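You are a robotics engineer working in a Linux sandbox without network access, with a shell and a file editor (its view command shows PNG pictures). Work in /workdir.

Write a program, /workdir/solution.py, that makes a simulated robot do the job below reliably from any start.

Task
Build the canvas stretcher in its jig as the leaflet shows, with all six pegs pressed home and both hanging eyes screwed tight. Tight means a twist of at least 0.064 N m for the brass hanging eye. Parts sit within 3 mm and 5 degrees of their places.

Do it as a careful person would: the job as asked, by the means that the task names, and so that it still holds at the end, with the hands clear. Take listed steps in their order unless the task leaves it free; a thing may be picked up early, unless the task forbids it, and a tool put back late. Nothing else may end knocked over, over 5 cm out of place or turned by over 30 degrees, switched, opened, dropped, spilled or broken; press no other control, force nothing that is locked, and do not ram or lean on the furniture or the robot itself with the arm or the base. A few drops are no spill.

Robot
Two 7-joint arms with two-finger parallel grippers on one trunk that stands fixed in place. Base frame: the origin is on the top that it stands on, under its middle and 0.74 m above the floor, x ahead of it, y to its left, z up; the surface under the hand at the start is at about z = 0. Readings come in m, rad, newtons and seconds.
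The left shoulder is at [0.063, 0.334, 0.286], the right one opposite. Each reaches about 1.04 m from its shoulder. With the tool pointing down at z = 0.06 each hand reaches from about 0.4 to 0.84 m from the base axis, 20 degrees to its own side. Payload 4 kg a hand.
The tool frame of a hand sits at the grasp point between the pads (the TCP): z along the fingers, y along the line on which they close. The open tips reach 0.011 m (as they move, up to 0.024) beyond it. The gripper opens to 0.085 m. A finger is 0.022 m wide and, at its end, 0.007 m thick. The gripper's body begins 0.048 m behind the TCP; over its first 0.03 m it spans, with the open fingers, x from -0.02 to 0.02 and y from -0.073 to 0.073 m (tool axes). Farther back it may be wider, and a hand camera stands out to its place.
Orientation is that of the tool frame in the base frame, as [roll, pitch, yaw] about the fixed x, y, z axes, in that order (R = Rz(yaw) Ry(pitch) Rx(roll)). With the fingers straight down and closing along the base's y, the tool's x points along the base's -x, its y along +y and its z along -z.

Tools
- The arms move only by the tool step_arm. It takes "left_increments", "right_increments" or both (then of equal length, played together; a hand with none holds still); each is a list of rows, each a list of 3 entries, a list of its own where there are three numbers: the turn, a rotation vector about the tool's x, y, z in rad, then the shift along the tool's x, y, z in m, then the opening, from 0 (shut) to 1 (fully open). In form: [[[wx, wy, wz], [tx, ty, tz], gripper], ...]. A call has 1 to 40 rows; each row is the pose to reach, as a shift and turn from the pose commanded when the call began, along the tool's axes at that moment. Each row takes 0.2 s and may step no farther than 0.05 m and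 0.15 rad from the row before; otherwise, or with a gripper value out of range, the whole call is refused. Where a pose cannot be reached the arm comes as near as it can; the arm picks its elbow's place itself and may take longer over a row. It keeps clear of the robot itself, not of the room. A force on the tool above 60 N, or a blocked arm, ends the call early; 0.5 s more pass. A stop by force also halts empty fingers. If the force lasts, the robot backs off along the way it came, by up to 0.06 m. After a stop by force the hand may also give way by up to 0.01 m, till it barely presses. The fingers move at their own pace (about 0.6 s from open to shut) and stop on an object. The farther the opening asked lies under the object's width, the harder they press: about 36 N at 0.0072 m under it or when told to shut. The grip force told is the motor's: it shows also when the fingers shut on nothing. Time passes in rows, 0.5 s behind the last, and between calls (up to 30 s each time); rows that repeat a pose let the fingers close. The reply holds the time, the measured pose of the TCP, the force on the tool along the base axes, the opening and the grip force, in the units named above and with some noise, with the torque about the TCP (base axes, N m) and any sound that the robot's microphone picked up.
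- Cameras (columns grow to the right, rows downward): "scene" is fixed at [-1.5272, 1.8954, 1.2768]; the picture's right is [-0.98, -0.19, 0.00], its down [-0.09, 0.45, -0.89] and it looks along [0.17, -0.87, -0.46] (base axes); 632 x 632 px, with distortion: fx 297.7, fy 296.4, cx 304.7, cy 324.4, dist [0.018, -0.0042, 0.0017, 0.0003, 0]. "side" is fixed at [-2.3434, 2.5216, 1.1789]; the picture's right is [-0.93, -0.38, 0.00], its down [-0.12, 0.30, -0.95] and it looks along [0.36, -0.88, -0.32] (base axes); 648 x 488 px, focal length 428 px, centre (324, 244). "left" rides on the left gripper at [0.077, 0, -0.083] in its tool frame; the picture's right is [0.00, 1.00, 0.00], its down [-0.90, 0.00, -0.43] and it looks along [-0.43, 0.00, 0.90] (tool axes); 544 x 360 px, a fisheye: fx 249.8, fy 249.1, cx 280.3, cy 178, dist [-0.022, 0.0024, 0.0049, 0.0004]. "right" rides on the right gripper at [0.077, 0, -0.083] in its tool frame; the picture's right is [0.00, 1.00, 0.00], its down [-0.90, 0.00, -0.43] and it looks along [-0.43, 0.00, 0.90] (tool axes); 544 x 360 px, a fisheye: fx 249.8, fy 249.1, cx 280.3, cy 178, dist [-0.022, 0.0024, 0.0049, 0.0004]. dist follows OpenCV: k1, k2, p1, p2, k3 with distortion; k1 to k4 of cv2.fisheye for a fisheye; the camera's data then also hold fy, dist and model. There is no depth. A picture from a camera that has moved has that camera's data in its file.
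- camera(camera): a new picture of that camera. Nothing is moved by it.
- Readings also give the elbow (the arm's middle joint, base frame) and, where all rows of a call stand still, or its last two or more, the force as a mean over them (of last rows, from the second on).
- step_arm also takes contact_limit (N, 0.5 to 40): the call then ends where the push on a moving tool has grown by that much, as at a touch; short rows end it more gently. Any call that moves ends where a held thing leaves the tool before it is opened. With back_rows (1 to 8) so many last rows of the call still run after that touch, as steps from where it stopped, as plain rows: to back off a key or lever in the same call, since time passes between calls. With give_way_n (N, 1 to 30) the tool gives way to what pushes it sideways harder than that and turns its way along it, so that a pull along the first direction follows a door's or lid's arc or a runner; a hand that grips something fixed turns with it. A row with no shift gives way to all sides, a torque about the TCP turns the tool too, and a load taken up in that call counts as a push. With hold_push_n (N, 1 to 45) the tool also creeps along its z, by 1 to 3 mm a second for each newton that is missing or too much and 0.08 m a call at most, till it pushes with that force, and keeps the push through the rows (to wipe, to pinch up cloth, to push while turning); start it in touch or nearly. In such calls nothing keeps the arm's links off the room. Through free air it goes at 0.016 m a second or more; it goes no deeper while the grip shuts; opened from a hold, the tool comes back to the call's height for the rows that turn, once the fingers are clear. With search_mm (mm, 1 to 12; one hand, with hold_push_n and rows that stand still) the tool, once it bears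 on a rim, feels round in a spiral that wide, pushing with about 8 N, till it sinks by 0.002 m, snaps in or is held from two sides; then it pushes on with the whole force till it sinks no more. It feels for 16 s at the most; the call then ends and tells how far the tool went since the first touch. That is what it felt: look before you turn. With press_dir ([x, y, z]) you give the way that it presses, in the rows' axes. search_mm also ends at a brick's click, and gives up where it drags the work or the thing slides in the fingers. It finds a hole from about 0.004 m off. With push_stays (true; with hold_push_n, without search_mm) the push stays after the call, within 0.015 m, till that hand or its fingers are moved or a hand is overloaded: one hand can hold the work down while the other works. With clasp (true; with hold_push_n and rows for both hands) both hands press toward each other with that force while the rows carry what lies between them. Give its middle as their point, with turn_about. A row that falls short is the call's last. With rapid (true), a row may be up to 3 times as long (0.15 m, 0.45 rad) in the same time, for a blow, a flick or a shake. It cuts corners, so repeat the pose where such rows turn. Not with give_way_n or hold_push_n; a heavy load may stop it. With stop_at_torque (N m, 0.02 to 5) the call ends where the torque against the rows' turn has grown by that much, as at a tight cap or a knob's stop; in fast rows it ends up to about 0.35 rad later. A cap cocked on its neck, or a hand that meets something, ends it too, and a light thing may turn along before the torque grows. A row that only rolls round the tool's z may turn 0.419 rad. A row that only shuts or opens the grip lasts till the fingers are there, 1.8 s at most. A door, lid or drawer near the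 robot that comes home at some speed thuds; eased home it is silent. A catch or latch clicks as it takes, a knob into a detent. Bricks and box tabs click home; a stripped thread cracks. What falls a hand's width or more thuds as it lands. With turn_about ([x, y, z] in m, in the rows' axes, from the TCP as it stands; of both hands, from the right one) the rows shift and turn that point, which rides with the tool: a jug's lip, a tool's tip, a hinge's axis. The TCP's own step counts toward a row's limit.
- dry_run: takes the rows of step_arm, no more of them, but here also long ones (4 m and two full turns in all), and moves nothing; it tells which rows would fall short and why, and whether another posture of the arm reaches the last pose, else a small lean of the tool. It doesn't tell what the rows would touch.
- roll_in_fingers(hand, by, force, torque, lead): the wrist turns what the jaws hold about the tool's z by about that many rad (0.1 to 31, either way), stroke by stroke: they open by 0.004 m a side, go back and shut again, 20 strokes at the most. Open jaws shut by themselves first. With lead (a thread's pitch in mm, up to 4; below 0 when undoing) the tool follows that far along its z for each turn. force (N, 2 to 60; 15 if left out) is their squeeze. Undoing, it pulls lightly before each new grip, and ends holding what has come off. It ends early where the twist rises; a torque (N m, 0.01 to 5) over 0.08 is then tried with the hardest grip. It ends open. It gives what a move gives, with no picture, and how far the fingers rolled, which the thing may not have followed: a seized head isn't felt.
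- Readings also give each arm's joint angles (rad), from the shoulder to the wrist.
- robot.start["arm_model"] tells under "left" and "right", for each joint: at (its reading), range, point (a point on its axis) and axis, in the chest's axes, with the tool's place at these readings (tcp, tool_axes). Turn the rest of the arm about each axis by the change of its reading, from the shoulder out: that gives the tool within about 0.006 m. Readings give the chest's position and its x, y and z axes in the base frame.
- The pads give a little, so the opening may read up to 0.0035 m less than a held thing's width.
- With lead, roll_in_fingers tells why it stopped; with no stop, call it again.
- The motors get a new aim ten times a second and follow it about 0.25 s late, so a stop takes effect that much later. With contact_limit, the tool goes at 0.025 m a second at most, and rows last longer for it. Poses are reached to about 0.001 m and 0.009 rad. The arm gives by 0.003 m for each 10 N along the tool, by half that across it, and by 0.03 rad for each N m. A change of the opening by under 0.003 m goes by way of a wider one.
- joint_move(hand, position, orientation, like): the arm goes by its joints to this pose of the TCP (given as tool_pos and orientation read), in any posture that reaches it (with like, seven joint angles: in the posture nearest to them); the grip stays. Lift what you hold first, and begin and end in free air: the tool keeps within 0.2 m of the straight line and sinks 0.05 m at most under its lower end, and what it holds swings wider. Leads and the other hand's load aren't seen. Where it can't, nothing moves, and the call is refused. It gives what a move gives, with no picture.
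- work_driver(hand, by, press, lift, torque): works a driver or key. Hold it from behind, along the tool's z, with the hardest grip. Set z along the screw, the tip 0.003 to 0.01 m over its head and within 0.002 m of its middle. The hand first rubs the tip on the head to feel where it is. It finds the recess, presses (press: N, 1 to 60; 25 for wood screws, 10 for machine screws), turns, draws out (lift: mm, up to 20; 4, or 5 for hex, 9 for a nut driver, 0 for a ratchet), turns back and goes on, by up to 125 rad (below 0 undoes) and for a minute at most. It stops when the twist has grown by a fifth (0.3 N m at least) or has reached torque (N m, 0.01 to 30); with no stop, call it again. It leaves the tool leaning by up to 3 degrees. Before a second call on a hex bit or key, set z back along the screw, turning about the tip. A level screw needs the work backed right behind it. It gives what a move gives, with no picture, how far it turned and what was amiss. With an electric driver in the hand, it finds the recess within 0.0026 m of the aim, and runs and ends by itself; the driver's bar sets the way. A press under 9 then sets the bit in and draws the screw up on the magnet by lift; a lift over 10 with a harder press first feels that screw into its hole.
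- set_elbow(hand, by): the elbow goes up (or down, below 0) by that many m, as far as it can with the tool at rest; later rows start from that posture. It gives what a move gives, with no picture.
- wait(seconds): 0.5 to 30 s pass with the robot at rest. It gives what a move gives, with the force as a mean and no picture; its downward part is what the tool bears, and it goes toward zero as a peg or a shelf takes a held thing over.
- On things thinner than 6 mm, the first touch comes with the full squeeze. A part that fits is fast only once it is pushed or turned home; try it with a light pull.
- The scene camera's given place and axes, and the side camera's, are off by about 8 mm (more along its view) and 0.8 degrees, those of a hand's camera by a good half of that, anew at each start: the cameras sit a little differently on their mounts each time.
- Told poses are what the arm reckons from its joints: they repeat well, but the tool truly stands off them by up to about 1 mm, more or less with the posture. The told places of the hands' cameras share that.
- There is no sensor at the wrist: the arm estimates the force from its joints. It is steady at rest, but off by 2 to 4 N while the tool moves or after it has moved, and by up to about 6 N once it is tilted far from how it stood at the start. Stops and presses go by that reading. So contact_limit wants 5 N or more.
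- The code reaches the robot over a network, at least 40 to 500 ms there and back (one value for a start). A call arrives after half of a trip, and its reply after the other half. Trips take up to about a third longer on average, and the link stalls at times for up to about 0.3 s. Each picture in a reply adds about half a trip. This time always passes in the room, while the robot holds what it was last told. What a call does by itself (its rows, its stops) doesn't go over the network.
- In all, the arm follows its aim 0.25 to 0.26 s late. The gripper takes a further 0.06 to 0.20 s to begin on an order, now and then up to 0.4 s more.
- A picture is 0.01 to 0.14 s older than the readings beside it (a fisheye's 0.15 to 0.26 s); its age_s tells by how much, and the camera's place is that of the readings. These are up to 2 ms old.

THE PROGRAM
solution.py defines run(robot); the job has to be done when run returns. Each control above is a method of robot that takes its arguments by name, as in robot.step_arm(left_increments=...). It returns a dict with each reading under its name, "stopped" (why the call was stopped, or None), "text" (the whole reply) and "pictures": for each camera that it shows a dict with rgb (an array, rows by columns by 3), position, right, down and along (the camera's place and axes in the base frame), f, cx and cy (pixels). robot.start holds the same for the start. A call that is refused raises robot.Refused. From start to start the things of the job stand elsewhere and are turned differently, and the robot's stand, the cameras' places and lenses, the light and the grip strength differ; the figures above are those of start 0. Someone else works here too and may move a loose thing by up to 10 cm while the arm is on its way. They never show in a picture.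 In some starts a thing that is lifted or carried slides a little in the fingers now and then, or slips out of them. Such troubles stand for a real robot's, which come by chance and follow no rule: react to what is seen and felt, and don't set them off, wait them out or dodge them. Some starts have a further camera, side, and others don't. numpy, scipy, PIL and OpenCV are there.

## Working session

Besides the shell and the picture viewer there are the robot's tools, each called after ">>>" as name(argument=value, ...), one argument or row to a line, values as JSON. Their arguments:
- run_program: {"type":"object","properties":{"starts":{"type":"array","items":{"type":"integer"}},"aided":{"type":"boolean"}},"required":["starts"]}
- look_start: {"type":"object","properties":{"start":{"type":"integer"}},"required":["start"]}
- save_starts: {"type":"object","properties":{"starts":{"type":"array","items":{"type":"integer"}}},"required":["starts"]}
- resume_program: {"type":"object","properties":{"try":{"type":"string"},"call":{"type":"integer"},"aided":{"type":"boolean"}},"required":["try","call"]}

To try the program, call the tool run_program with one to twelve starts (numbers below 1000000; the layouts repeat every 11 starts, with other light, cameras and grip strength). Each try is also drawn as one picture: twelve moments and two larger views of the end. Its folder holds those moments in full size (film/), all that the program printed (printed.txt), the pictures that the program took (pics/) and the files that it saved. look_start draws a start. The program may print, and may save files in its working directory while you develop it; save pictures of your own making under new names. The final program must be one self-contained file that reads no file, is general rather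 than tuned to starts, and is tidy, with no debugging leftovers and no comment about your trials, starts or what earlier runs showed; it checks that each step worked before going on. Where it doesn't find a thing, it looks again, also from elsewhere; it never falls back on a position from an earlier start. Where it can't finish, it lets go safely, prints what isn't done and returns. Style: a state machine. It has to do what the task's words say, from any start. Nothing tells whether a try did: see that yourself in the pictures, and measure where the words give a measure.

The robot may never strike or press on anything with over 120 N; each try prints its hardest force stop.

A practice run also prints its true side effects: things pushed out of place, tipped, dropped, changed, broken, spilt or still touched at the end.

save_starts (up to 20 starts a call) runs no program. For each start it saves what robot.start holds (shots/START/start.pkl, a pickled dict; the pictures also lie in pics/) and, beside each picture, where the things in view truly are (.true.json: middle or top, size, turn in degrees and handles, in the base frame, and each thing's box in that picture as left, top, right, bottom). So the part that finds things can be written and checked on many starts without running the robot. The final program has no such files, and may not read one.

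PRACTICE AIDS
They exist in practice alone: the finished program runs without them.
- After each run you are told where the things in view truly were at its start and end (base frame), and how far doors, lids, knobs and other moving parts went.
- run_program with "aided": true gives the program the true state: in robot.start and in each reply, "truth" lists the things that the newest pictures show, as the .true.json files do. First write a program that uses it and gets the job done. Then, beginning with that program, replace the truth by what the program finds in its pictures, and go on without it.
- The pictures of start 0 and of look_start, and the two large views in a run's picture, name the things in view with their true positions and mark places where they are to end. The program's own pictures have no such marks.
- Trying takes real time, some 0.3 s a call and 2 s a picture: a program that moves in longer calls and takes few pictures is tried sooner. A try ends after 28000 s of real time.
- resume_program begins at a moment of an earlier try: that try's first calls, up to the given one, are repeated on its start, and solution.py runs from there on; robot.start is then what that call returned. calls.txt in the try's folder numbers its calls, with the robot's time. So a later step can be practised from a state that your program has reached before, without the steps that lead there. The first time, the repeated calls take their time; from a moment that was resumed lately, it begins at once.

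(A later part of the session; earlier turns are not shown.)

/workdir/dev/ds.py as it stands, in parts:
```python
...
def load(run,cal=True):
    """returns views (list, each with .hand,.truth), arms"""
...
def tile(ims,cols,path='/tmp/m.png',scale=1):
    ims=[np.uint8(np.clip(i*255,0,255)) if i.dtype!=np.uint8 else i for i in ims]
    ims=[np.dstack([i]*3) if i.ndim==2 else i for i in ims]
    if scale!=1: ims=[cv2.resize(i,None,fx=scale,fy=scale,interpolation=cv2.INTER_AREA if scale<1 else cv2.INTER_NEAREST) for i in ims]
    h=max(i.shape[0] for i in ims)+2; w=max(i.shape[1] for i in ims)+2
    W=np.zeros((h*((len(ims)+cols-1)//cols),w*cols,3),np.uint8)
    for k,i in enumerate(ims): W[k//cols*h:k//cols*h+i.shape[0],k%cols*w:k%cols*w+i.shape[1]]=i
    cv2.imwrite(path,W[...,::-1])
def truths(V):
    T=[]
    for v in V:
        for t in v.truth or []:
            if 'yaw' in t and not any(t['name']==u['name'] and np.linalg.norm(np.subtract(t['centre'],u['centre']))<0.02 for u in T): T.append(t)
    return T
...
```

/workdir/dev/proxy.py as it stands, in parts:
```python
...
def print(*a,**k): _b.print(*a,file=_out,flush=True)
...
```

```bash
cd /workdir; cat dev/s5_finders.py
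```

```text
# ------------------------------------------------------------------------------------- finding things

CELL = 0.003
BENCH = ((-0.03, -0.69), (0.75, 0.58))
HALF_TURN = np.arange(-90, 90, 2) * DEG


def springs(millimetres, degrees, anchor=np.eye(4)):
    """What holds a fit to its start: how far it may well shift along and turn about the axes of
    the anchor, which is a frame in the thing's own axes."""
    axes, origin = anchor[:3, :3].T, anchor[:3, 3]
    to_anchor = np.block([[axes, -axes @ np.cross(np.eye(3), origin)], [np.zeros((3, 3)), axes]])
    return to_anchor * 2.5 / np.r_[np.multiply(millimetres, 0.001), np.multiply(degrees, DEG)][:, None]


FREE = springs((80, 80, 80), (45, 45, 45))
LYING = springs((80, 80, 80), (1.5, 45, 45))
ON_BENCH = springs((80, 80, 0.8), (0.15, 0.15, 45))
NUDGED = springs((4, 4, 0.5), (0.1, 0.1, 0.7))


def mosaic(views, material, height, covered=(), unseen=0.0):
    """The bench from above: from -0.5 to 0.5, how well the views agree that the material is at this height."""
    points = floor_points(*BENCH, height, CELL)
    total = weights = 0
    for view in views:
        weight = view.sample(view.free, points) * ramp(unit(view.eye - points)[..., 2], 0.45, 0.9) ** 2
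        total, weights = total + weight * (view.sample(view.maps[material], points) - 0.5), weights + weight
    shares = (total + 0.002 * unseen) / (weights + 0.002)
    for box in covered:
        shares[box.distance(points) < 0.003] = -0.5
    return np.float32(shares)


def peaks(scores, spacing, least, count):
    """The cells of the highest local maxima."""
    cells, kept = np.argwhere((scores == maximum_filter(scores, spacing)) & (scores > least)), []
    for cell in cells[np.argsort(-scores[tuple(cells.T)])]:
        if len(kept) < count and all(np.abs(cell - other).max() > spacing / 2 for other in kept):
            kept.append(cell)
    return kept


def rough_places(shares, kind, yaws, count, least=0.45):
    """Where the kind's pattern fits the mosaic best: level poses on the bench."""
    reach = int(np.linalg.norm(np.abs(kind.pattern)[:, :4].reshape(-1, 2, 2).max(2), axis=1).max() / CELL) + 1
    around = floor_points([-reach * CELL] * 2, [(reach + 0.5) * CELL] * 2, 0, CELL)
    scores = []
    for yaw in yaws:
        x, y, _ = (around @ turn(yaw * Z)[:3, :3]).transpose(2, 0, 1)
        patches = [(ramp(np.minimum.reduce([x - x0, x1 - x, y - y0, y1 - y]), -CELL / 2, CELL / 2), weight)
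                   for x0, x1, y0, y1, weight in kind.pattern]
        kernel = sum(weight * patch / patch.sum() for patch, weight in patches)
        scores.append(cv2.filter2D(shares, -1, np.float32(kernel), borderType=cv2.BORDER_REPLICATE))
    turns = np.argmax(scores, 0)
    return [level(*(BENCH[0] + CELL * cell), 0, yaws[turns[tuple(cell)]])
            for cell in peaks(np.max(scores, 0), 9, least, count)]


def improve(pose, start, slopes, misses, stiffness):
    """One least squares step of the pose; the springs hold it to the start pose."""
    back = inverse(pose) @ start
    slopes = np.vstack([*slopes, stiffness])
    misses = np.concatenate([*misses, stiffness @ np.r_[back[:3, 3], rotvec_of(back[:3, :3])]])
    step = np.linalg.lstsq(slopes, misses, rcond=None)[0]
    step /= max(1, np.linalg.norm(step[:3]) / 0.005, np.linalg.norm(step[3:]) / 0.25)
    return pose @ frame(step[:3]) @ turn(step[3:])


def edge_misses(view, outline, pose, shade, reach, boxes):
    """For the edge samples that the view shows: their index, how many pixels off the picture has
    the edge, the slopes of that, and how clear the edge is."""
    points, outward = outline[:, :3].copy(), outline[:, 3:6]
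    sight = unit(apply(inverse(pose), view.eye) - points)
    points[:, 2] -= outline[:, 6] * ((sight * outward).sum(1) > 0)
    index = np.flatnonzero((sight[:, 2] > 0.35) & view.shows(apply(pose, points + 0.002 * outward), boxes)
                           & view.shows(apply(pose, points - 0.002 * outward)))
    if not len(index):
        return index, np.zeros(0), np.zeros((0, 6)), np.zeros(0)
    points, outward = points[index], outward[index]
    pixels, slopes = view.slopes(pose, points)
    tangent = unit(np.einsum("ni,nij->nj", np.cross(Z, outward), slopes[:, :3]))
    normal = tangent[:, ::-1] * [1, -1]
    scale = np.einsum("ni,nij,nj->n", outward, slopes[:, :3], normal)
    normal *= np.sign(scale)[:, None]
    span = max(2.0, reach * np.median(np.abs(scale)))
    steps = np.arange(-np.ceil(span) - 1, np.ceil(span) + 1.1, 0.25)
    across = np.float32(pixels[:, None] + steps[:, None] * normal[:, None])
    profile = gaussian_filter1d(cv2.remap(view.maps[shade], across[..., 0], across[..., 1], cv2.INTER_LINEAR), 3, 1)
    fall, steps = profile[:, :-8] - profile[:, 8:], steps[4:-4]
    best = (fall * np.exp(-0.5 * (steps / span) ** 2)).argmax(1)
    near = np.maximum(fall - 0.6 * fall[np.arange(len(fall)), best, None], 0) * (np.abs(steps - steps[best, None]) < 1.6)
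    misses = near @ steps / (near.sum(1) + 1e-9)
    return index, misses, np.einsum("nij,nj->ni", slopes, normal), ramp(fall[np.arange(len(fall)), best], 0.02, 0.12)


def fit_edges(views, outline, start, stiffness, shade="bright", reach=0.006, boxes=()):
    """The pose near the start at which the outline lies on the edges in the views, and for each
    sample the share of the views showing it that agree (NaN if none shows it)."""
    pose = start
    for reach in reach * np.array([1, 1, 0.7, 0.5, 0.3, 0.2, 0.2]):
        found = [edge_misses(view, outline, pose, shade, reach, boxes) for view in views]
        index, misses, slopes, clear = (np.concatenate(column) for column in zip(*found))
        weights = np.sqrt(clear / (1 + (misses / max(0.6, 500 * reach)) ** 2))
        pose = improve(pose, start, [slopes * weights[:, None]], [misses * weights], stiffness)
    agree = np.bincount(index, (np.abs(misses) < 1.2) & (clear > 0.3), len(outline))
    shown = np.bincount(index, minlength=len(outline))
    return pose, np.where(shown, agree / np.maximum(shown, 1), np.nan)


def fit_thing(views, kind, start, stiffness=FREE, least_shown=0.5, **options):
    """The thing as fitted to the views; its quality is the share of its outline that they confirm."""
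    shade = "green" if kind is JIG else "bright"
    pose, agreement = fit_edges(views, kind.outline, start, stiffness, shade, **options)
    return Thing(kind, pose, np.nansum(agreement) / max(np.isfinite(agreement).sum(), least_shown * len(agreement)))


def best_of(things, least):
    best = max(things, key=lambda thing: thing.quality, default=None)
    return best if best and best.quality >= least else None


def find_leaflet(views):
    """The middle of the leaflet's lower edge, x toward the wall."""
    places = rough_places(mosaic(views, "paper", 0.003), LEAFLET, np.arange(-20, 21, 2) * DEG, 1, 0.5)
    return places[0] if places else None


def find_jig(views, last_seen=None, boxes=()):
    places = rough_places(mosaic(views, "plate", PLATE_TOP), JIG, HALF_TURN, 4, 0.15)
    fits = [fit_thing(views, JIG, pose, ON_BENCH, reach=0.008) for pose in places]
    if last_seen:
        fits.append(fit_thing(views, JIG, last_seen.pose, ON_BENCH, boxes=boxes))
    return best_of(fits, 0.5)


def find_peg_board(views, covered):
    places = rough_places(mosaic(views, "wood", 0.026, covered), PEG_BOARD, HALF_TURN, 2)
    return best_of([fit_thing(views, PEG_BOARD, pose @ turn(half * Z), ON_BENCH) for pose in places for half in (0, np.pi)], 0.6)


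def overlap(a, b):
    spine = apply(a.pose, grid(np.linspace(-0.4, 0.4, 9) * a.kind.size[0], [0], [BAR_HEIGHT / 2]))
    return (b.boxes[0].distance(spine) < 0.004).mean() > 0.4


def find_bars(views, covered, kinds):
    """The bars of these kinds that lie about, the best fitted first."""
    shares = mosaic(views, "wood", 0.016, covered)
    bars = []
    for kind in kinds:
        for pose in rough_places(shares, kind, HALF_TURN, 12):
            rough = Thing(kind, moved(pose, 0.004 * Z))
            if not any(bar.quality > 0.93 and overlap(rough, bar) for bar in bars):
                bars.append(fit_thing(views, kind, rough.pose, LYING, least_shown=0.8))
    found = []
    for bar in sorted(bars, key=lambda bar: -bar.quality):
        if bar.quality > 0.65 and not any(overlap(bar, other) for other in found):
            found.append(bar)
    return found


def window(view, point, reach):
    """The pixels (rows by columns by 2) of the picture within reach of the point."""
    half = int(reach * view.focal[0] / np.linalg.norm(point - view.eye)) + 3
    steps = np.arange(-half, half + 1)
    return np.float32(np.dstack(np.meshgrid(steps, steps)) + np.round(view.project(point)))


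def crop(image, pixels):
    return cv2.remap(image, pixels[..., 0], pixels[..., 1], cv2.INTER_NEAREST)


def silhouette(view, balls, pixels):
    """How many pixels outside the image of the balls each pixel lies, and which ball is nearest."""
    centres = view.project(balls[:, :3]).astype(np.float32)
    radii = balls[:, 3] * view.focal[0] / np.linalg.norm(balls[:, :3] - view.eye, axis=1)
    outside = np.hypot(pixels[..., :1] - centres[:, 0], pixels[..., 1:] - centres[:, 1]) - np.float32(radii)
    return outside.min(-1), outside.argmin(-1)


def contrast(outside, scale, weights=1.0):
    """Weights that compare a silhouette with a band round it; scale is in pixels per metre."""
    inside = ramp(outside, 0.5, -0.5) * weights
    band = ramp(outside, 1, 2) * (outside < 2 + 0.003 * scale) * weights
    return np.float32(inside / (inside.sum() + 1) - band / (band.sum() + 1))


def resting_attitudes(kind):
    """Ways in which a small part may stand or lie, each with its middle at the origin."""
    if kind is PEG:
        tilts = [(0, 1, 360), (180, 1, 360), (45, 8, 360), (88, 18, 360)]
    else:
        tilts = [(0, 6, 180), (92, 24, 360)]
    return [turn(yaw * Z) @ turn(tilt * DEG * X) @ frame(-kind.size[2] / 2 * Z)
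            for tilt, count, span in tilts for yaw in np.arange(count) * span * DEG / count]


def rough_parts(views, kind, spot, reach, count):
    """The poses near the spot at which the part's silhouette suits the views best."""
    across = np.arange(-reach, reach + 1e-6, 0.002)
    places = grid(spot[0] + across, spot[1] + across, np.arange(0.004, 0.056, 0.0025))
    attitudes = resting_attitudes(kind)
    scores = np.zeros((len(attitudes), len(places)))
    for view in views:
        small = window(view, spot, kind.size[2] / 2 + 0.006)
        large = window(view, spot, kind.size[2] / 2 + reach + 0.035)
        shares = crop(view.maps[kind.material], large)
        lookup = np.float32(view.project(places) - view.project(spot) + len(large) // 2).reshape(len(across), -1, 2)
        for score, attitude in zip(scores, attitudes):
            outside, _ = silhouette(view, Thing(kind, moved(attitude, spot)).balls, small)
            response = cv2.filter2D(shares, -1, contrast(outside, view.focal[0] / np.linalg.norm(spot - view.eye)))
            score += cv2.remap(response, lookup[..., 0], lookup[..., 1], cv2.INTER_LINEAR).ravel()
    return [moved(attitudes[i], places[scores[i].argmax()]) for i in np.argsort(-scores.max(1))[:count]]


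def silhouette_misses(view, part, blur, boxes):
    """Slopes and misses of the pixels along the part's outline, and how well the view confirms it."""
    balls, pixels = part.balls, window(view, part.centre, part.kind.size[2] / 2 + 0.008)
    fronts = balls[:, :3] + balls[:, 3:] * unit(view.eye - balls[:, :3])
    shown = np.flatnonzero(~view.hidden(fronts, boxes))
    if len(shown) < len(balls) / 4:
        return np.zeros((0, 6)), np.zeros(0), np.nan
    outside, nearest = silhouette(view, balls[shown], pixels)
    nearest = shown[nearest]
    depths = np.linalg.norm(fronts - view.eye, axis=1)[nearest, None]
    usable = crop(view.free, pixels) * ~view.hidden(view.eye + depths * view.rays(pixels), boxes)
    shares = crop(view.maps[part.kind.material], pixels)
    quality = (contrast(outside, view.focal[0] / depths.mean(), usable) * shares).sum()
    rim = (np.abs(outside) < 3 * blur) & (usable > 0)
    centres, slopes = view.slopes(part.pose, part.kind.balls[:, :3])
    expected = 1 / (1 + np.exp(1.7 * outside[rim] / blur))
    misses = cv2.GaussianBlur(shares, (0, 0), 0.8 * blur)[rim] - expected
    trust = np.where(misses > 0, 1 / np.sqrt(1 + (misses / 0.4) ** 2), 1)
    swell = trust * 1.7 / blur * expected * (1 - expected)
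    slopes = swell[:, None] * np.einsum("nij,nj->ni", slopes[nearest[rim]], unit(pixels[rim] - centres[nearest[rim]]))
    both = np.c_[slopes, trust * misses]
    both -= np.outer(swell, swell @ both) / (swell @ swell + 1e-9)     # a fatter or thinner image tells nothing
    return both[:, :6], both[:, 6], quality if usable[outside < 0].mean() > 0.3 else np.nan


def fit_part(views, kind, start, stiffness=FREE, boxes=()):
    """The small part as fitted to the views; its quality is how well it stands out in them."""
    pose = start
    for blur in (2, 2, 1.4, 1.4, 1, 1, 1, 1):
        slopes, misses, qualities = zip(*[silhouette_misses(view, Thing(kind, pose), blur, boxes) for view in views])
        pose = improve(pose, start, slopes, misses, stiffness)
    return Thing(kind, pose, np.nansum(qualities) / max(np.isfinite(qualities).sum(), min(2, len(views))))


def find_part(views, kind, spot, boxes, reach=0.012):
    """The part of this kind near the spot, from the four views that show it nearest."""
    views = [view for view in views if view.shows(spot[None] + 0.008 * Z, boxes)[0]]
    views = sorted(views, key=lambda view: np.linalg.norm(view.eye - spot) / unit(view.eye - spot)[2])[:4]
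    if len(views) < 2:
        return None
    return best_of([fit_part(views, kind, pose, boxes=boxes) for pose in rough_parts(views, kind, spot, reach, 3)], 0.0)


def part_spots(views, kind, covered, count):
    """Places where something has the colour of this kind of part."""
    heights = np.array([0.006, 0.018, 0.03, 0.042])
    layers = np.array([cv2.GaussianBlur(mosaic(views, kind.material, height, covered, -0.5), (0, 0), kind.size[0] / 3 / CELL)
                       for height in heights]) + 0.5
    return [np.r_[BENCH[0] + CELL * cell, heights[layers[:, cell[0], cell[1]].argmax()]]
            for cell in peaks(layers.max(0), 9, 0.12, count)]
```

```bash
cd /workdir; cat dev/s6_scene.py dev/s7_grasps.py
```

```text
# ------------------------------------------------------------------------------------- the scene

LEAFLET_LEAN, LEAFLET_HALF_WIDTH = 30.5 * DEG, 0.22
SHANK = {PEG: 0.016, EYE: 0.013}        # how deep a part's tip is in its hole at the end
SET_IN = {PEG: 0.008, EYE: 0.008}       # how deep it goes in without force

# The places of the parts in the jig's axes, in the leaflet's order.
SEATS = ([Thing(LONG_BAR, level(x, 0, PLATE_TOP, np.pi / 2)) for x in (-SPAN_X, SPAN_X)]
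         + [Thing(SHORT_BAR, level(0, y, PLATE_TOP)) for y in (SPAN_Y, -SPAN_Y)]
         + [Thing(BRACE, level(0, 0, PLATE_TOP))]
         + [Thing(PEG, level(x, y, FRAME_TOP - SHANK[PEG])) for y in (SPAN_Y, 0, -SPAN_Y) for x in (-SPAN_X, SPAN_X)]
         + [Thing(EYE, level(0, y, FRAME_TOP - SHANK[EYE])) for y in (SPAN_Y, -SPAN_Y)])
BAR_SEATS, HOLES = SEATS[:5], SEATS[5:]


class Scene:
    """What is known of the bench: the room, the jig with what sits in it, and the loose things."""

    def __init__(self):
        self.leaflet = self.jig = self.board = None
        self.loose = []
        self.filled = {}        # seat -> the thing in it, in the jig's axes
        self.done = set()       # seats whose bar lies home, whose peg is pressed or whose eye is tight

    def place(self, seat):
        return seat.carried(self.jig.pose)

    def free_seats(self, kind):
        return [seat for seat in SEATS if seat.kind is kind and seat not in self.filled]

    def room(self):
        """The leaning leaflet, the shelf above it and the wall behind it."""
        if self.leaflet is None:
            return []
        front = self.leaflet[0, 3]
        return [slab(self.leaflet @ turn(LEAFLET_LEAN * Y), (0, 0.2), (-LEAFLET_HALF_WIDTH, LEAFLET_HALF_WIDTH), (0, 0.31)),
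                slab(np.eye(4), (front - 0.015, 1), (-2, 2), (0.62, 0.7)),
                slab(np.eye(4), (front + 0.21, 1), (-2, 2), (0, 1))]

    def leaflet_cover(self):
        """The part of the bench that the leaflet takes up or hides."""
        return [slab(self.leaflet, (0, 0.3), (-LEAFLET_HALF_WIDTH, LEAFLET_HALF_WIDTH), (0, 0.3))]

    def boxes(self, *without):
        """Everything that is in the way, but for these things or seats."""
        things = [thing for thing in (self.jig, self.board, *self.loose) if thing and thing not in without]
        things += [thing.carried(self.jig.pose) for seat, thing in self.filled.items() if seat not in without]
        return self.room() + [box for thing in things for box in thing.boxes]

    def fill(self, seat, thing):
        self.filled[seat] = thing.carried(inverse(self.jig.pose))

    def empty(self, seat):
        self.filled.pop(seat, None)
        self.done.discard(seat)

    def bar_in(self, views, seat):
        """The bar that the views show lying home in the seat, or None."""
        place = self.place(seat)
        above = [box for other in BAR_SEATS if other in self.filled and seat.kind is LONG_BAR and other.kind is not LONG_BAR
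                 for box in self.place(other).boxes]
        heads = [box for hole in HOLES if hole in self.filled for box in self.place(hole).boxes]
        bar = fit_thing(views, seat.kind, place.pose, LYING, 0.25, reach=0.004, boxes=above + heads)
        off = np.abs(bar.boxes[0].corners() - place.boxes[0].corners()).max()
        return bar if bar.quality > 0.55 and off < 0.0045 else None

    def part_in(self, views, hole):
        """The peg or eye that the views show standing in the hole, or None."""
        place, boxes = self.place(hole), self.boxes(hole)
        starts = [place.pose @ level(0, 0, 0.002, yaw) for yaw in ([0] if hole.kind is PEG else np.arange(0, 180, 30) * DEG)]
        upright = springs((5, 5, 10), (3, 3, 60))
        part = best_of([fit_part(views, hole.kind, start, upright, boxes) for start in starts], 0.5)
        if part is None:
            return None
        *aside, proud = apply(inverse(place.pose), apply(part.pose, SHANK[hole.kind] * Z)) - SHANK[hole.kind] * Z
        return part if np.hypot(*aside) < 0.005 and -0.004 < proud < 0.013 and part.pose[2, 2] > 0.95 else None

    def read(self, views):
        """Finds everything anew in the views of a survey."""
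        self.leaflet = found(find_leaflet(views), self.leaflet)
        if self.leaflet is None:
            raise Trouble("the leaflet is not to be seen")
        jig = find_jig(views, self.jig, [] if self.jig is None else self.boxes(self.jig, *self.loose))
        if jig is None:
            raise Trouble("the jig is not to be seen")
        self.jig, self.loose = jig, []
        self.board = find_peg_board(views, self.leaflet_cover())
        self.read_seats(views)
        missing = [kind for kind in (LONG_BAR, SHORT_BAR, BRACE) if self.free_seats(kind)]
        covered = self.leaflet_cover() + (self.board.boxes[:1] if self.board else [])
        self.loose = find_bars(views, covered + [self.place(seat).boxes[0] for seat in self.filled], missing)
        for kind in (PEG, EYE):
            if self.free_seats(kind):
                self.loose += self.loose_parts(views, kind, 12)

    def read_seats(self, views):
        for seat in BAR_SEATS[::-1]:
            if self.bar_in(views, seat):
                self.filled[seat] = seat
                self.done.add(seat)
            elif not any(hole in self.done for hole in HOLES):
                self.empty(seat)
        for hole in HOLES if all(seat in self.filled for seat in BAR_SEATS) else ():
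            part = self.part_in(views, hole)
            if part:
                self.fill(hole, part)
            elif hole not in self.done:
                self.empty(hole)

    def loose_parts(self, views, kind, count):
        """The parts of this kind that lie about; those that only one view shows are mere hints."""
        boxes, parts = self.boxes(*[thing for thing in self.loose if thing.kind is kind]), []
        taken = [self.place(seat).centre for seat in self.filled if seat.kind is kind]
        for spot in part_spots(views, kind, self.leaflet_cover(), count):
            part = find_part(views, kind, spot, boxes)
            if part and part.quality > 0.5 and all(np.linalg.norm(part.centre - other) > 0.014 for other in taken):
                parts.append(part)
                taken.append(part.centre)
        return parts

    def follow(self, views):
        """Takes up small shifts of the jig and the peg board that the views show."""
        for thing in filter(None, (self.jig, self.board)):
            boxes = self.boxes(thing)
            shown = np.any([view.shows(apply(thing.pose, thing.kind.outline[:, :3]), boxes) for view in views], 0).mean()
            if shown > 0.3:
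                fit = fit_thing(views, thing.kind, thing.pose, NUDGED, 0.1, boxes=boxes)
                if fit.quality < 0.45:
                    raise Trouble(f"the {thing.kind.name} is no longer where it was")
                thing.pose = fit.pose


def found(new, old):
    return old if new is None else new


# ------------------------------------------------------------------------------------- grasps

HOVER = 0.05            # how far above a grasp the hand looks at it
ABOVE_SEAT = 0.036      # how far above its seat a bar is looked at
ABOVE_HOLE = 0.022      # how far above the frame a small part's tip is looked at
TOUCH = 0.002           # finger tips may come down on what is under them, so they are checked this much higher
RELEASE = 0.011         # how much wider than a thing the jaws open to let it go
LARGEST_DROP = 0.004    # how far above the bench a small part that is laid aside may be let go
DOWN = turn(np.pi * Y)


@dataclass(eq=False)
class Grasp:
    thing: Thing
    pose: np.ndarray                # of the tool, as the jaws shut
    width: float                    # between the shut jaws
    cost: float
    gap: float = FULL_GAP           # between the jaws on their way down
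    arm: Arm = None
    posture: np.ndarray = None      # of the arm, hovering above the thing
    seat: Thing = None              # where the thing goes; None if it has to be laid aside first

    @property
    def held(self):
        return self.thing.carried(inverse(self.pose))


def raised(poses, height):
    return frame(height * Z) @ poses


def tight(clearance, scale=0.0025):
    """The cost of passing so closely."""
    return np.where(clearance > 0.0012, 1.5 * np.exp(-np.maximum(clearance, 0) / scale), np.inf)


def bar_grasps(bar):
    """Tool poses across the bar, beside its middle so that the camera sees that, and their costs."""
    bite = min(0.013, bar.centre[2] + BAR_HEIGHT / 2 - 0.0075)
    height = BAR_HEIGHT - bite + tip_reach(bar.kind.width)
    options = grid((-0.05, -0.027, 0.027, 0.05), (0, np.pi))
    poses = np.array([[bar.pose @ level(x, 0, height, yaw) @ DOWN] for x, yaw in options])
    camera_side = np.sign(options[:, :1] * np.cos(options[:, 1:]))
    return poses, 20 * np.abs(options[:, :1]) - 0.1 * camera_side


def pad_grasps(contacts, jaw_axes, width):
    """Tool poses (attitudes by places on the pads) whose pads close on some of the contacts, and their costs."""
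    leans = np.arange(-60, 61, 15) * DEG
    attitudes = np.array([along(contacts.mean(0), jaws[2] * jaws - Z, jaws) @ turn(lean * Y)
                          for jaws in jaw_axes for lean in leans]).reshape(-1, 4, 4)
    pads = grid(np.arange(-0.012, 0.0121, 0.003), (0.007, 0.004, 0.002, 0, -0.002))
    poses = attitudes[:, None] @ np.array([frame((x, 0, bite - tip_reach(width))) for x, bite in pads])
    on_pads = (contacts - poses[..., None, :3, 3]) @ poses[..., :3, :3]
    margins = np.minimum(FINGER_HALF_WIDTH - np.abs(on_pads[..., 0]), tip_reach(width) - on_pads[..., 2])
    costs = 1.5 * (1 - np.clip(margins, 0, 0.006).mean(-1) / 0.006) + 0.6 * (1 + poses[..., 2, 2]) + 1.5 * np.abs(poses[..., 2, 1])
    return poses, np.where(margins.max(-1) > 0.0019, costs, np.inf)


def cross_grasps(part, direct):
    """Grasps on a peg's head or across an eye's ring; direct ones leave the shank free to go in."""
    kind, axis = part.kind, part.pose[:3, 2]
    if kind is PEG:
        normal, first, spread = axis, unit(np.cross(axis, Z + 1e-6 * X)), (-0.004, 0, 0.004)
    else:
        normal, first, spread = part.pose[:3, 1], part.pose[:3, 0], (0,)
    jaw_axes = [apply(turn(spin * normal), first) for spin in np.arange(0, 360, 15) * DEG]
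    poses, costs = pad_grasps(apply(part.pose, np.outer(np.add(kind.hold, spread), Z)),
                              [jaws for jaws in jaw_axes if abs(jaws[2]) < 0.5 and abs(jaws @ axis) < 0.75], kind.width)
    corners = grid((-FINGER_HALF_WIDTH, FINGER_HALF_WIDTH), (-kind.width, kind.width), [tip_reach(kind.width)], [1])
    free_shank = ((inverse(part.pose) @ poses)[..., 2, :] @ corners.T).min(-1)
    slant = np.arccos(np.clip(-poses[..., :3, 2] @ axis, -1, 1))
    if direct:
        costs += np.where((free_shank > SET_IN[kind] + 0.0005) & (slant < 80 * DEG), slant ** 2, np.inf)
    else:
        costs += np.where(np.abs(slant - np.pi / 2) < 55 * DEG, (slant - np.pi / 2) ** 2, np.inf)
    return poses, costs + 1.5 * np.abs(poses[..., :3, 1] @ axis)


def lengthwise_grasps(part):
    """Grasps on both ends of a lying part."""
    axis = part.pose[:3, 2]
    return pad_grasps(part.centre[None], [axis, -axis] if abs(axis[2]) < 0.5 else [], part.kind.size[2])


def resting(part):
    """The part, raised out of the bench if it was fitted too low, and a box for what it rests on."""
    balls = part.balls
    lowest = (balls[:, 2] - balls[:, 3]).min()
    part = Thing(part.kind, raised(part.pose, max(0, -lowest)), part.quality)
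    return part, slab(frame(part.centre * [1, 1, 0]), (-0.05, 0.05), (-0.05, 0.05), (-0.01, max(0, lowest - 0.001)))


def load_of(held):
    """A few balls that stand for the held thing."""
    if held.kind in SHANK:
        return np.c_[apply(held.pose, np.outer((0.005, 0.014, held.kind.hold), Z)), (0.005, 0.006, held.kind.width / 2)]
    return held.balls


def seat_goals(scene, held, seat):
    """Tool poses that put the held thing at its seat (a small part with its tip on the hole), and the hover height."""
    place = scene.place(seat).pose
    if held.kind in SHANK:
        place, yaws, hover = raised(place, SHANK[held.kind]), np.arange(0, 360, 20) * DEG, ABOVE_HOLE
    else:
        yaws, hover = (0, np.pi), ABOVE_SEAT
    return np.array([place @ turn(yaw * Z) @ inverse(held.pose) for yaw in yaws]), hover


def aside_goals(scene, arm, held, start):
    """Tool poses that lay the held small part on a free spot of the bench near the start, and their costs."""
    spots = floor_points((0.2, -0.6), (0.66, 0.5), 0, 0.03).reshape(-1, 3)
    room = np.min([box.distance(spots) for box in scene.boxes() + scene.leaflet_cover()], 0)
    reach = np.linalg.norm(spots - arm.chain.column[0], axis=1)
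    costs = np.linalg.norm(spots - start, axis=1) + 8 * np.maximum(0.09 - room, 0) + 2 * np.abs(reach - 0.47)
    tilt, height, spins = (90 * DEG, 0.008, 24) if held.kind is PEG else (97 * DEG, 0.003, 2)
    lying = [frame(height * Z) @ turn(tilt * X) @ level(0, 0, -held.kind.hold, spin) @ inverse(held.pose)
             for spin in np.arange(spins) * 2 * np.pi / spins]
    tool = min(lying, key=lambda pose: pose[2, 2] + abs(pose[2, 1]))
    options = list(itertools.product(np.argsort(costs)[:4], np.arange(0, 360, 40) * DEG))
    return np.array([level(*spots[i], yaw) @ tool for i, yaw in options]), np.array([costs[i] for i, _ in options])


def carry_goal(scene, planner, held, width, seat, start, near=None):
    """Where the tool takes the held thing: its pose at the seat (or at a free spot, if there is no
    seat), its pose and the arm's posture above that, and the cost. None if it cannot get there."""
    if seat:
        goals, hover = seat_goals(scene, held, seat)
        costs, lowest = 0, raised(goals, -SET_IN.get(held.kind, 0))
    else:
        goals, costs = aside_goals(scene, planner.arm, held, start)
        hover, lowest = HOVER, raised(goals, LARGEST_DROP)
    costs = costs + tight(planner.hand_clearance(raised(lowest, TOUCH), (width, width + RELEASE)), 0.004)
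    fitting = np.isfinite(costs)
    if not fitting.any():
        return None
    postures, reach = planner.postures(raised(goals[fitting], hover), lowest[fitting], near, count=6)
    costs, goals = costs[fitting] + reach, goals[fitting]
    best = costs.argmin()
    return (goals[best], raised(goals[best], hover), postures[best], costs[best]) if np.isfinite(costs[best]) else None


def fitting_grasps(planner, thing, poses, costs, width, spares):
    """For each attitude, the cheapest of its grasps that the hand has room for and the arm can reach."""
    fits, usable = np.full((len(spares), *costs.shape), np.inf), np.isfinite(costs)
    for fit, spare in zip(fits, spares if usable.any() else ()):
        room = planner.hand_clearance(raised(poses[usable], TOUCH), (width, width + spare))
        fit[usable] = costs[usable] + tight(room) + tight(spare / 2)
    grasps = []
    for attitude in np.flatnonzero(np.isfinite(fits).any((0, 2))):
        spare, pad = np.unravel_index(fits[:, attitude].argmin(), fits[:, attitude].shape)
        grasps.append(Grasp(thing, poses[attitude, pad], width, fits[spare, attitude, pad], width + spares[spare], planner.arm))
    if grasps:
        tools = np.array([grasp.pose for grasp in grasps])
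        for grasp, posture, cost in zip(grasps, *planner.postures(raised(tools, HOVER), tools, count=6)):
            grasp.posture, grasp.cost = posture, grasp.cost + cost
    return [grasp for grasp in grasps if np.isfinite(grasp.cost)]


def plan_grasp(scene, arm, other, thing, direct=True):
    """The best grasp with which this arm can bring the thing to a seat (direct) or lay it aside, or None."""
    kind, boxes = thing.kind, scene.boxes(thing)
    if kind in SHANK:
        thing, floor = resting(thing)
        planner = Planner(arm, other, boxes + [floor], kind.width + 0.014)
        grasps = fitting_grasps(planner, thing, *cross_grasps(thing, direct), kind.width, (0.014, 0.008))
        if not direct:
            grasps += fitting_grasps(planner, thing, *lengthwise_grasps(thing), kind.size[2], (0.012, 0.007))
    else:
        planner = Planner(arm, other, boxes, kind.width + 0.02)
        grasps = fitting_grasps(planner, thing, *bar_grasps(thing), kind.width, (0.02, 0.013, 0.009, 0.006))
    complete = []
    for grasp in sorted(grasps, key=lambda grasp: grasp.cost)[:12]:
        carrying = Planner(arm, other, boxes, grasp.width, load_of(grasp.held))
        for grasp.seat in scene.free_seats(kind) if direct else [None]:
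            goal = carry_goal(scene, carrying, grasp.held, grasp.width, grasp.seat, thing.centre, grasp.posture)
            if goal:
                grasp.cost += goal[-1]
                complete.append(grasp)
                break
        if len(complete) == 4:
            break
    return min(complete, key=lambda grasp: grasp.cost, default=None)
```

```bash
cd /workdir; cat dev/ds.py dev/xs.py dev/proxy.py dev/build.py dev/py; echo ------; cat /tmp/t13.py; echo -----; cat /tmp/t15.py; echo ----; cat /tmp/t12.py
```

```text
import sys; sys.path.insert(0,'/workdir/dev')
import subprocess; subprocess.run(['python3','/workdir/dev/build.py','lib'])
from lib import *
import pickle,glob,time,os
class FR:
    def __init__(s,start): s.start=start
def blockers_of(arms,h):
    o=arms['left' if h=='right' else 'right']; poses,pts,_=o.chain.forward(o.posture); hb=hand_balls(o.gap)
    own=arms[h].chain; 
    C=np.r_[own.column,o.chain.column,o.chain.links(pts)[0],place_balls(poses,hb)[0]]
    return np.c_[C,np.r_[np.full(26,COLUMN_RADIUS),Chain.LINK_RADII,hb[:,3]]]
def load(run,cal=True):
    """returns views (list, each with .hand,.truth), arms"""
    L=pickle.load(open(f'/workdir/runs/{run}/log.pkl','rb')); st=L[0][2]; rd=dict(st)
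    arms={h:Arm(FR(st),h,rd) for h in('left','right')}; V=[]
    cache=f'/tmp/fix_{run}.pkl'
    if cal and os.path.exists(cache):
        for h,f in pickle.load(open(cache,'rb')).items(): arms[h].camera_fix=f
    for n,k,r in L:
        if n=='camera': rd.update(r['state'])
        if n in('start','camera'):
            for h in('left','right'):
                if h in r['pictures']:
                    v=View(r['pictures'][h],arms[h],blockers_of(arms,h)); v.hand=h; v.truth=r.get('truth'); v.start=n=='start'; V.append(v)
    return V,arms
RUNS=['013_start%d'%s for s in (13,14,15,16,17,18,19,20,22,23)]
def tile(ims,cols,path='/tmp/m.png',scale=1):
    ims=[np.uint8(np.clip(i*255,0,255)) if i.dtype!=np.uint8 else i for i in ims]
    ims=[np.dstack([i]*3) if i.ndim==2 else i for i in ims]
    if scale!=1: ims=[cv2.resize(i,None,fx=scale,fy=scale,interpolation=cv2.INTER_AREA if scale<1 else cv2.INTER_NEAREST) for i in ims]
    h=max(i.shape[0] for i in ims)+2; w=max(i.shape[1] for i in ims)+2
    W=np.zeros((h*((len(ims)+cols-1)//cols),w*cols,3),np.uint8)
    for k,i in enumerate(ims): W[k//cols*h:k//cols*h+i.shape[0],k%cols*w:k%cols*w+i.shape[1]]=i
    cv2.imwrite(path,W[...,::-1])
def truths(V):
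    T=[]
    for v in V:
        for t in v.truth or []:
            if 'yaw' in t and not any(t['name']==u['name'] and np.linalg.norm(np.subtract(t['centre'],u['centre']))<0.02 for u in T): T.append(t)
    return T
def err(thing,T,name):
    c=thing.centre; t=min([t for t in T if name in t['name']],key=lambda t:np.linalg.norm(c-t['centre']))
    dy=(np.degrees(heading(thing.pose[:3,0]))-t['yaw']+45)%90-45
    return '%s q%.2f d%s yaw%.1f tilt%.1f/%d'%(thing.kind.name,thing.quality,((c-t['centre'])*1e3).round(1),dy,np.degrees(angle(thing.pose[:3,2],Z)),t['tilt'])
def draw(v,things,scale=1):
    im=cv2.resize(v.rgb,None,fx=scale,fy=scale,interpolation=cv2.INTER_CUBIC)
    for t in things:
        P=t.kind.outline[:,:3] if t.kind.outline is not None else t.kind.balls[:,:3]
        for u in (v.project(apply(t.pose,P))+0.5)*scale-0.5: cv2.circle(im,np.int32(u*16),8,(255,0,255) if t.kind.outline is not None else (0,0,255),-1,shift=4)
    return im
KINDS={k.name:k for k in (LONG_BAR,SHORT_BAR,BRACE,PEG,EYE)}
def scene_of(run):
    d=pickle.load(open(f'/tmp/sc_{run}.pkl','rb')); sc=Scene(); sc.leaflet=d['leaflet']; sc.jig=Thing(JIG,d['jig']); sc.board=Thing(PEG_BOARD,d['board'])
    sc.loose=[Thing(KINDS[n],p,q) for n,p,q in d['loose']]; return sc
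def arms_of(run):
    st=pickle.load(open(f'/workdir/runs/{run}/log.pkl','rb'))[0][2]; rd=dict(st); return {h:Arm(FR(st),h,rd) for h in('left','right')}
MOUNT = along((0.077, 0, -0.083), (-0.43, 0, 0.903), Y) @ turn(np.pi / 2 * Z)
def viewpoint(target,dist,yaw,tilt):
    R=tool([0,0,0],yaw,25.5*DEG-tilt); cam=R@MOUNT
    return moved(R,np.array(target)-dist*cam[:3,2]-cam[:3,3])
SURVEY={'left':[(0.33,-0.06,0,20),(0.45,0.25,-20,15),(0.40,0.36,-80,25),(0.24,0.28,-120,10),(0.24,0.10,-60,-15),(0.30,0.22,30,0)],
 'right':[(0.45,-0.48,0,25),(0.52,-0.28,20,15),(0.33,-0.10,70,20),(0.20,-0.30,120,15),(0.17,-0.48,60,-15),(0.32,-0.45,-40,-5)]}
def run(robot):
    e=E(robot); T={t['name']:t for t in robot.start['truth']}
    lf=T['stretcher leaflet']['centre']; e.boxes[0]=slab(level(lf[0]-0.0965,lf[1],0)@turn(30.5*DEG*Y),(0,0.2),(-0.21,0.21),(0,0.31))
    dx=T['stretcher jig']['centre'][0]-0.303
    e.boxes[2:]=[slab(np.eye(4),(0.48+dx,1),(-2,2),(0.62,0.7)),slab(np.eye(4),(0.71+dx,1),(-2,2),(0,1))]
    seen=[]
    def look(h,target,dist,yaw=None,tilt=None,avoid=()):
        C=[(y,t) for y in np.arange(-180,180,20) for t in (-25,-10,10,25,35)] if yaw is None else [(yaw+dy,tilt+dt) for dy in (0,-20,20,-40,40) for dt in (0,-15,15,-30)]
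        P=np.array([viewpoint(target,dist,y*DEG,t*DEG) for y,t in C]); pl=e.planner(h); q,c=pl.postures(P,count=5)
        if yaw is not None: c=c+np.array([abs(y-yaw)/40+abs(t-tilt)/30 for y,t in C])
        for r in avoid: c=c+5*np.array([max(0,45*DEG-angle((p@MOUNT)[:3,2],r)) for p in P])
        i=c.argmin(); print('look',h,np.round(target,3),C[i],c[i].round(2))
        if not np.isfinite(c[i]): return None
        e.A[h].travel(pl,q[i],P[i]); r=robot.camera(camera=h)
        for t in r['truth']:
            if t['name'] in('wooden peg','brass hanging eye') and not any(np.linalg.norm(np.subtract(t['centre'],s))<0.005 for s in seen): seen.append(t['centre'])
        return (P[i]@MOUNT)[:3,2]
    for h in ('left','right'):
        for x,y,yaw,tilt in SURVEY[h]: look(h,[x,y,0],0.30,yaw,tilt)
        if h=='left': e.park(h)
    for c in sorted(seen,key=lambda c:heading(np.subtract(c,[0.3,-0.1,0]))):
        r=look('right',c,0.19)
        if r is not None: look('right',c,0.19,avoid=[r])
# ---- development harness (not part of the final program)
import pickle as _pickle, time as _time, traceback as _tb, builtins as _b
_out=open('out.txt','w'); _t0=_time.time()
def print(*a,**k): _b.print(*a,file=_out,flush=True)
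class _Proxy:
    def __init__(s,r):
        s._r=r; s.start=r.start; s.Refused=r.Refused; s._log=[('start',{},dict(r.start))]; s._n=0; s._st=dict(r.start)
    def __getattr__(s,name):
        def f(**k):
            s._n+=1
            try: r=getattr(s._r,name)(**k)
            except s.Refused as e:
                print('  #%d'%s._n,name,'REFUSED',e); raise
            rr=dict(r)
            if 'left_tool_pos' in r: s._st={a:b for a,b in r.items() if a not in('pictures','text','truth')}
            else: rr['state']=s._st
            s._log.append((name,k,rr))
            h=k.get('hand') or k.get('camera') or ('left' if 'left_increments' in k else 'right' if 'right_increments' in k else getattr(s,'_h','right'))
            s._h=h
            opts={a:b for a,b in k.items() if a not in('hand','left_increments','right_increments','like','position','orientation')}
            if 'left_tool_pos' in r:
                print('  #%d'%s._n,name,h[0],opts or '','t',r['time_s'],r[h+'_tool_pos'],'F',r[h+'_ft_force'],'M',r[h+'_moment'],'gap',r[h+'_finger_gap'],r[h+'_grip_force'])
            else: print('  #%d'%s._n,name,h[0],'pic %d'%(sum(n=='camera' for n,_,_ in s._log)-1) if name=='camera' else '')
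            known=('time_s','left_','right_','chest','left joints allow','right joints allow','taken','every row')
            for l in r['text'].split('\n'):
                if not l.startswith(known): print('     >>',l[:230])
            return r
        return f
_run=run
def run(robot):
    p=_Proxy(robot)
    try: _run(p)
    except Exception:
        print(_tb.format_exc()); _b.print(_tb.format_exc()[-600:])
    finally:
        _pickle.dump(p._log,open('log.pkl','wb')); print('real time',round(_time.time()-_t0),'cpu',round(_time.process_time()))
#!/usr/bin/env python3
"""build.py [final | experiment.py]"""
import sys,glob
src=''.join(open(f).read() for f in sorted(glob.glob('/workdir/dev/s[0-9]_*.py')))
open('/workdir/dev/lib.py','w').write(src)
if len(sys.argv)>1 and sys.argv[1]=='lib': sys.exit()
if len(sys.argv)>1 and sys.argv[1]=='final': src=src.rstrip()+'\n'
else:
    for f in sys.argv[1:]: src+='\n'+open(f).read()
    src+='\n'+open('/workdir/dev/proxy.py').read()
compile(src,'solution.py','exec')
open('/workdir/solution.py','w').write(src)
#!/bin/bash
export OMP_NUM_THREADS=1 OPENBLAS_NUM_THREADS=1; rm -f /tmp/m.png; PYTHONPATH=/workdir/dev:$PYTHONPATH exec python3 "$@"
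------
from ds import *
import sys
for run in RUNS[int(sys.argv[1]):int(sys.argv[2])]:
    sc=scene_of(run); A=arms_of(run); O={'left':A['right'],'right':A['left']}; print(run)
    for h,y in (('left',.55),('right',-.62)):
        P=np.array([level(.25,y,.2,a)@DOWN for a in np.arange(-3,3,.5)]); q,c=Planner(A[h],O[h],sc.boxes(),.03).postures(P); A[h].park=q[c.argmin()]
    for kind in KINDS.values():
        for t in [t for t in sc.loose if t.kind is kind]:
            t0=time.time(); hs=['left','right'] if t.centre[1]>0 else ['right','left']
            for direct,h in itertools.product((True,False),hs):
                g=plan_grasp(sc,A[h],O[h],t,direct)
                if g: break
            s='  %s q%.2f %s t%d'%(kind.name,t.quality,(t.centre*1e3).round().astype(int),np.degrees(angle(t.pose[:3,2],Z)))
            if g:
                hp=apply(inverse(g.pose)@g.thing.pose,kind.hold*Z if g.width==kind.width else kind.size[2]/2*Z)
                if kind in SHANK and (g.cost>4 or not direct or h=='left' or kind is EYE) or g.cost>4.5: print(s,h,direct,'cost %.1f lean %d gap %d pad %.0f,%.0f  %.1fs'%(g.cost,np.degrees(angle(g.pose[:3,2],-Z)),g.gap*1e3,hp[0]*1e3,(tip_reach(g.width)-hp[2])*1e3,time.time()-t0))
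                if g.seat and kind is not PEG and kind is not EYE: sc.filled[g.seat]=g.seat
            else: print(s,'NONE %.1fs'%(time.time()-t0))
            sc.loose.remove(t)
        if kind is PEG:
            for s in sc.free_seats(PEG): sc.filled[s]=s
-----
from ds import *
for run,xy in (('013_start14',(.216,-.48)),('013_start19',(.136,-.335)),('013_start20',(.243,-.547))):
    sc=scene_of(run); A=arms_of(run); O={'left':A['right'],'right':A['left']}; print(run)
    for h,y in (('left',.55),('right',-.62)):
        P=np.array([level(.25,y,.2,a)@DOWN for a in np.arange(-3,3,.5)]); q,c=Planner(A[h],O[h],sc.boxes(),.03).postures(P); A[h].park=q[c.argmin()]
    t=min(sc.loose,key=lambda t:np.linalg.norm(t.centre[:2]-xy)); sc.loose=[t]
    th,fl=resting(t); print(th.pose.round(3))
    for h in ('right','left'):
      pl=Planner(A[h],O[h],sc.boxes(t)+[fl],.036)
      for nm,(poses,costs),w in (('cross',cross_grasps(th,False),t.kind.width),('len',lengthwise_grasps(th),t.kind.size[2])):
        u=np.isfinite(costs)
        if not u.any(): continue
        room=np.full(costs.shape,-1.); room[u]=pl.hand_clearance(raised(poses[u],TOUCH),(w,w+.007))
        i=room.argmax(1); T=poses[np.arange(len(i)),i]; q,c=pl.postures(raised(T,HOVER),T,count=6)
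        ok=room.max(1)>.0012
        print(h,nm,'fit',ok.sum(),'ik',np.isfinite(c).sum(),'both',(ok&np.isfinite(c)).sum(), (room.max(1)[np.isfinite(c)]*1e3).round(1)[:18])
      g=plan_grasp(sc,A[h],O[h],t,False); print(g and (g.cost,g.held.pose.round(3)))
----
from ds import *
import sys,builtins
for run in RUNS[int(sys.argv[1]):int(sys.argv[2])]:
    V,arms=load(run); sc=Scene(); t0=time.time(); sc.read(V[2:14]); print(run,len(sc.loose),len(sc.filled),round(time.time()-t0))
    pickle.dump(dict(leaflet=sc.leaflet,jig=sc.jig.pose,board=sc.board.pose,loose=[(t.kind.name,t.pose,t.quality) for t in sc.loose]),open(f'/tmp/sc_{run}.pkl','wb'))
```

View /workdir/start0/pics/000_scene.png

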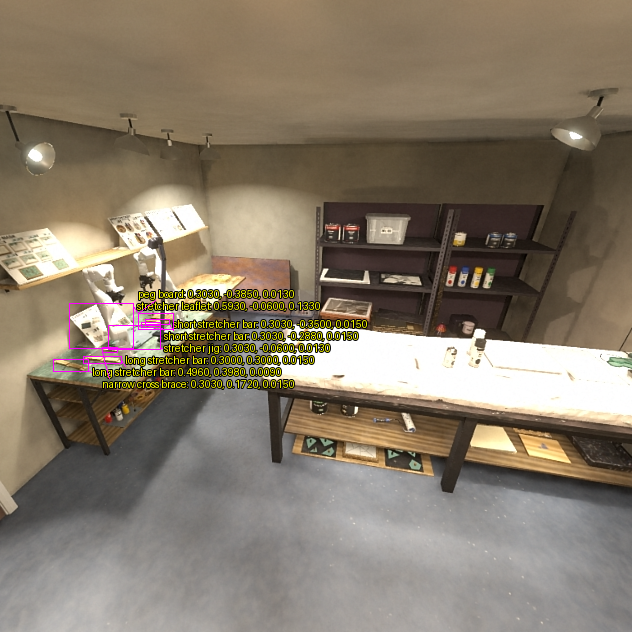

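```bash
cd /workdir; ls; ls runs; ls dev; cat dev/x4.py 2>/dev/null | head -120; nproc; free -g
```

```text
dev
pics
runs
shots
solution.py
start0
002_start0
003_start0
003_start10
003_start6
004_start0
005_start0
006_start0
007_start0
008_start0
009_start0
010_start0
011_start0
012_start0
013_start13
013_start14
013_start15
013_start16
013_start17
013_start18
013_start19
013_start20
013_start21
013_start22
013_start23
014_start18
base.py
build.py
cal0.py
ds.py
lib.py
mont.py
proxy.py
py
s1_geometry.py
s2_arm.py
s3_camera.py
s4_shapes.py
s5_finders.py
s6_scene.py
s7_grasps.py
vis0.py
x1.py
x2.py
x3.py
x4.py
xbase.py
xs.py
xs2.py
def run(robot):
    e=E(robot); D=np.radians; h='right'; a=e.A[h]; a.opening=0
    g0=a.pose; 
    for d in ((1.2,0),(0,2),(-2,0),(0,-3),(3,0)):
        g=moved(g0,[d[0]*1e-3,d[1]*1e-3,0]); a.settle(g); print('off',(a.pose-g0)[:3,3].round(4))
        a.go(moved(a.aim,-0.010*Z),step=0.002,contact_limit=6); print('depth',g0[2,3]-0.002-a.pose[2,3]); e.shot(h,'brass')
        if g0[2,3]-0.002-a.pose[2,3]<0.004:
            a.go(a.aim,rest=2,hold_push_n=8,search_mm=4,press_dir=(a.aim[:3,:3].T@-Z).tolist()); print('depth',g0[2,3]-0.002-a.pose[2,3],(a.pose-g0)[:3,3].round(4)); e.shot(h,'brass')
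        a.go(moved(a.pose,(g0[2,3]-a.pose[2,3]+0.002)*Z),step=0.004); e.shot(h,'brass')
2
               total        used        free      shared  buff/cache   available
Mem:               3           0           3           0           0           3
Swap:              0           0           0
```

```bash
cd /workdir; cat > /tmp/a.py <<'E'
from ds import *
V,arms=load('013_start14')
tile([v.rgb for v in V[2:14]],3,scale=0.8)
for t in truths(V): print(t['name'],np.round(t['centre'],3),t['yaw'],t['tilt'])
E
dev/py /tmp/a.py
```

```text
long stretcher bar [0.4   0.423 0.012] -17.0 3
long stretcher bar [0.428 0.274 0.015] 2.0 0
narrow cross brace [0.43  0.21  0.015] 2.0 0
short stretcher bar [ 0.353 -0.288  0.015] 0.0 0
short stretcher bar [ 0.33  -0.353  0.015] -173.0 0
wooden peg [ 0.624 -0.383  0.014] -143.0 0
wooden peg [ 0.568 -0.436  0.014] 114.0 0
wooden peg [ 0.335 -0.597  0.014] -145.0 0
wooden peg [ 0.466 -0.456  0.02 ] -63.0 0
wooden peg [ 0.518 -0.153  0.014] 75.0 0
wooden peg [ 0.467 -0.36   0.02 ] 7.0 0
brass hanging eye [ 0.216 -0.478  0.005] -167.0 85
brass hanging eye [ 0.489 -0.496  0.006] -95.0 75
stretcher jig [ 0.353 -0.06   0.013] -90.0 0
peg board [ 0.353 -0.385  0.013] -90.0 0
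stretcher leaflet [ 0.643 -0.06   0.133] -90.0 0
bar board [0.428 0.274 0.003] -88.0 0
basket [ 0.283 -0.86   0.03 ] -90.0 0
inkpot [ 0.133 -0.86   0.028] -70.0 0
```

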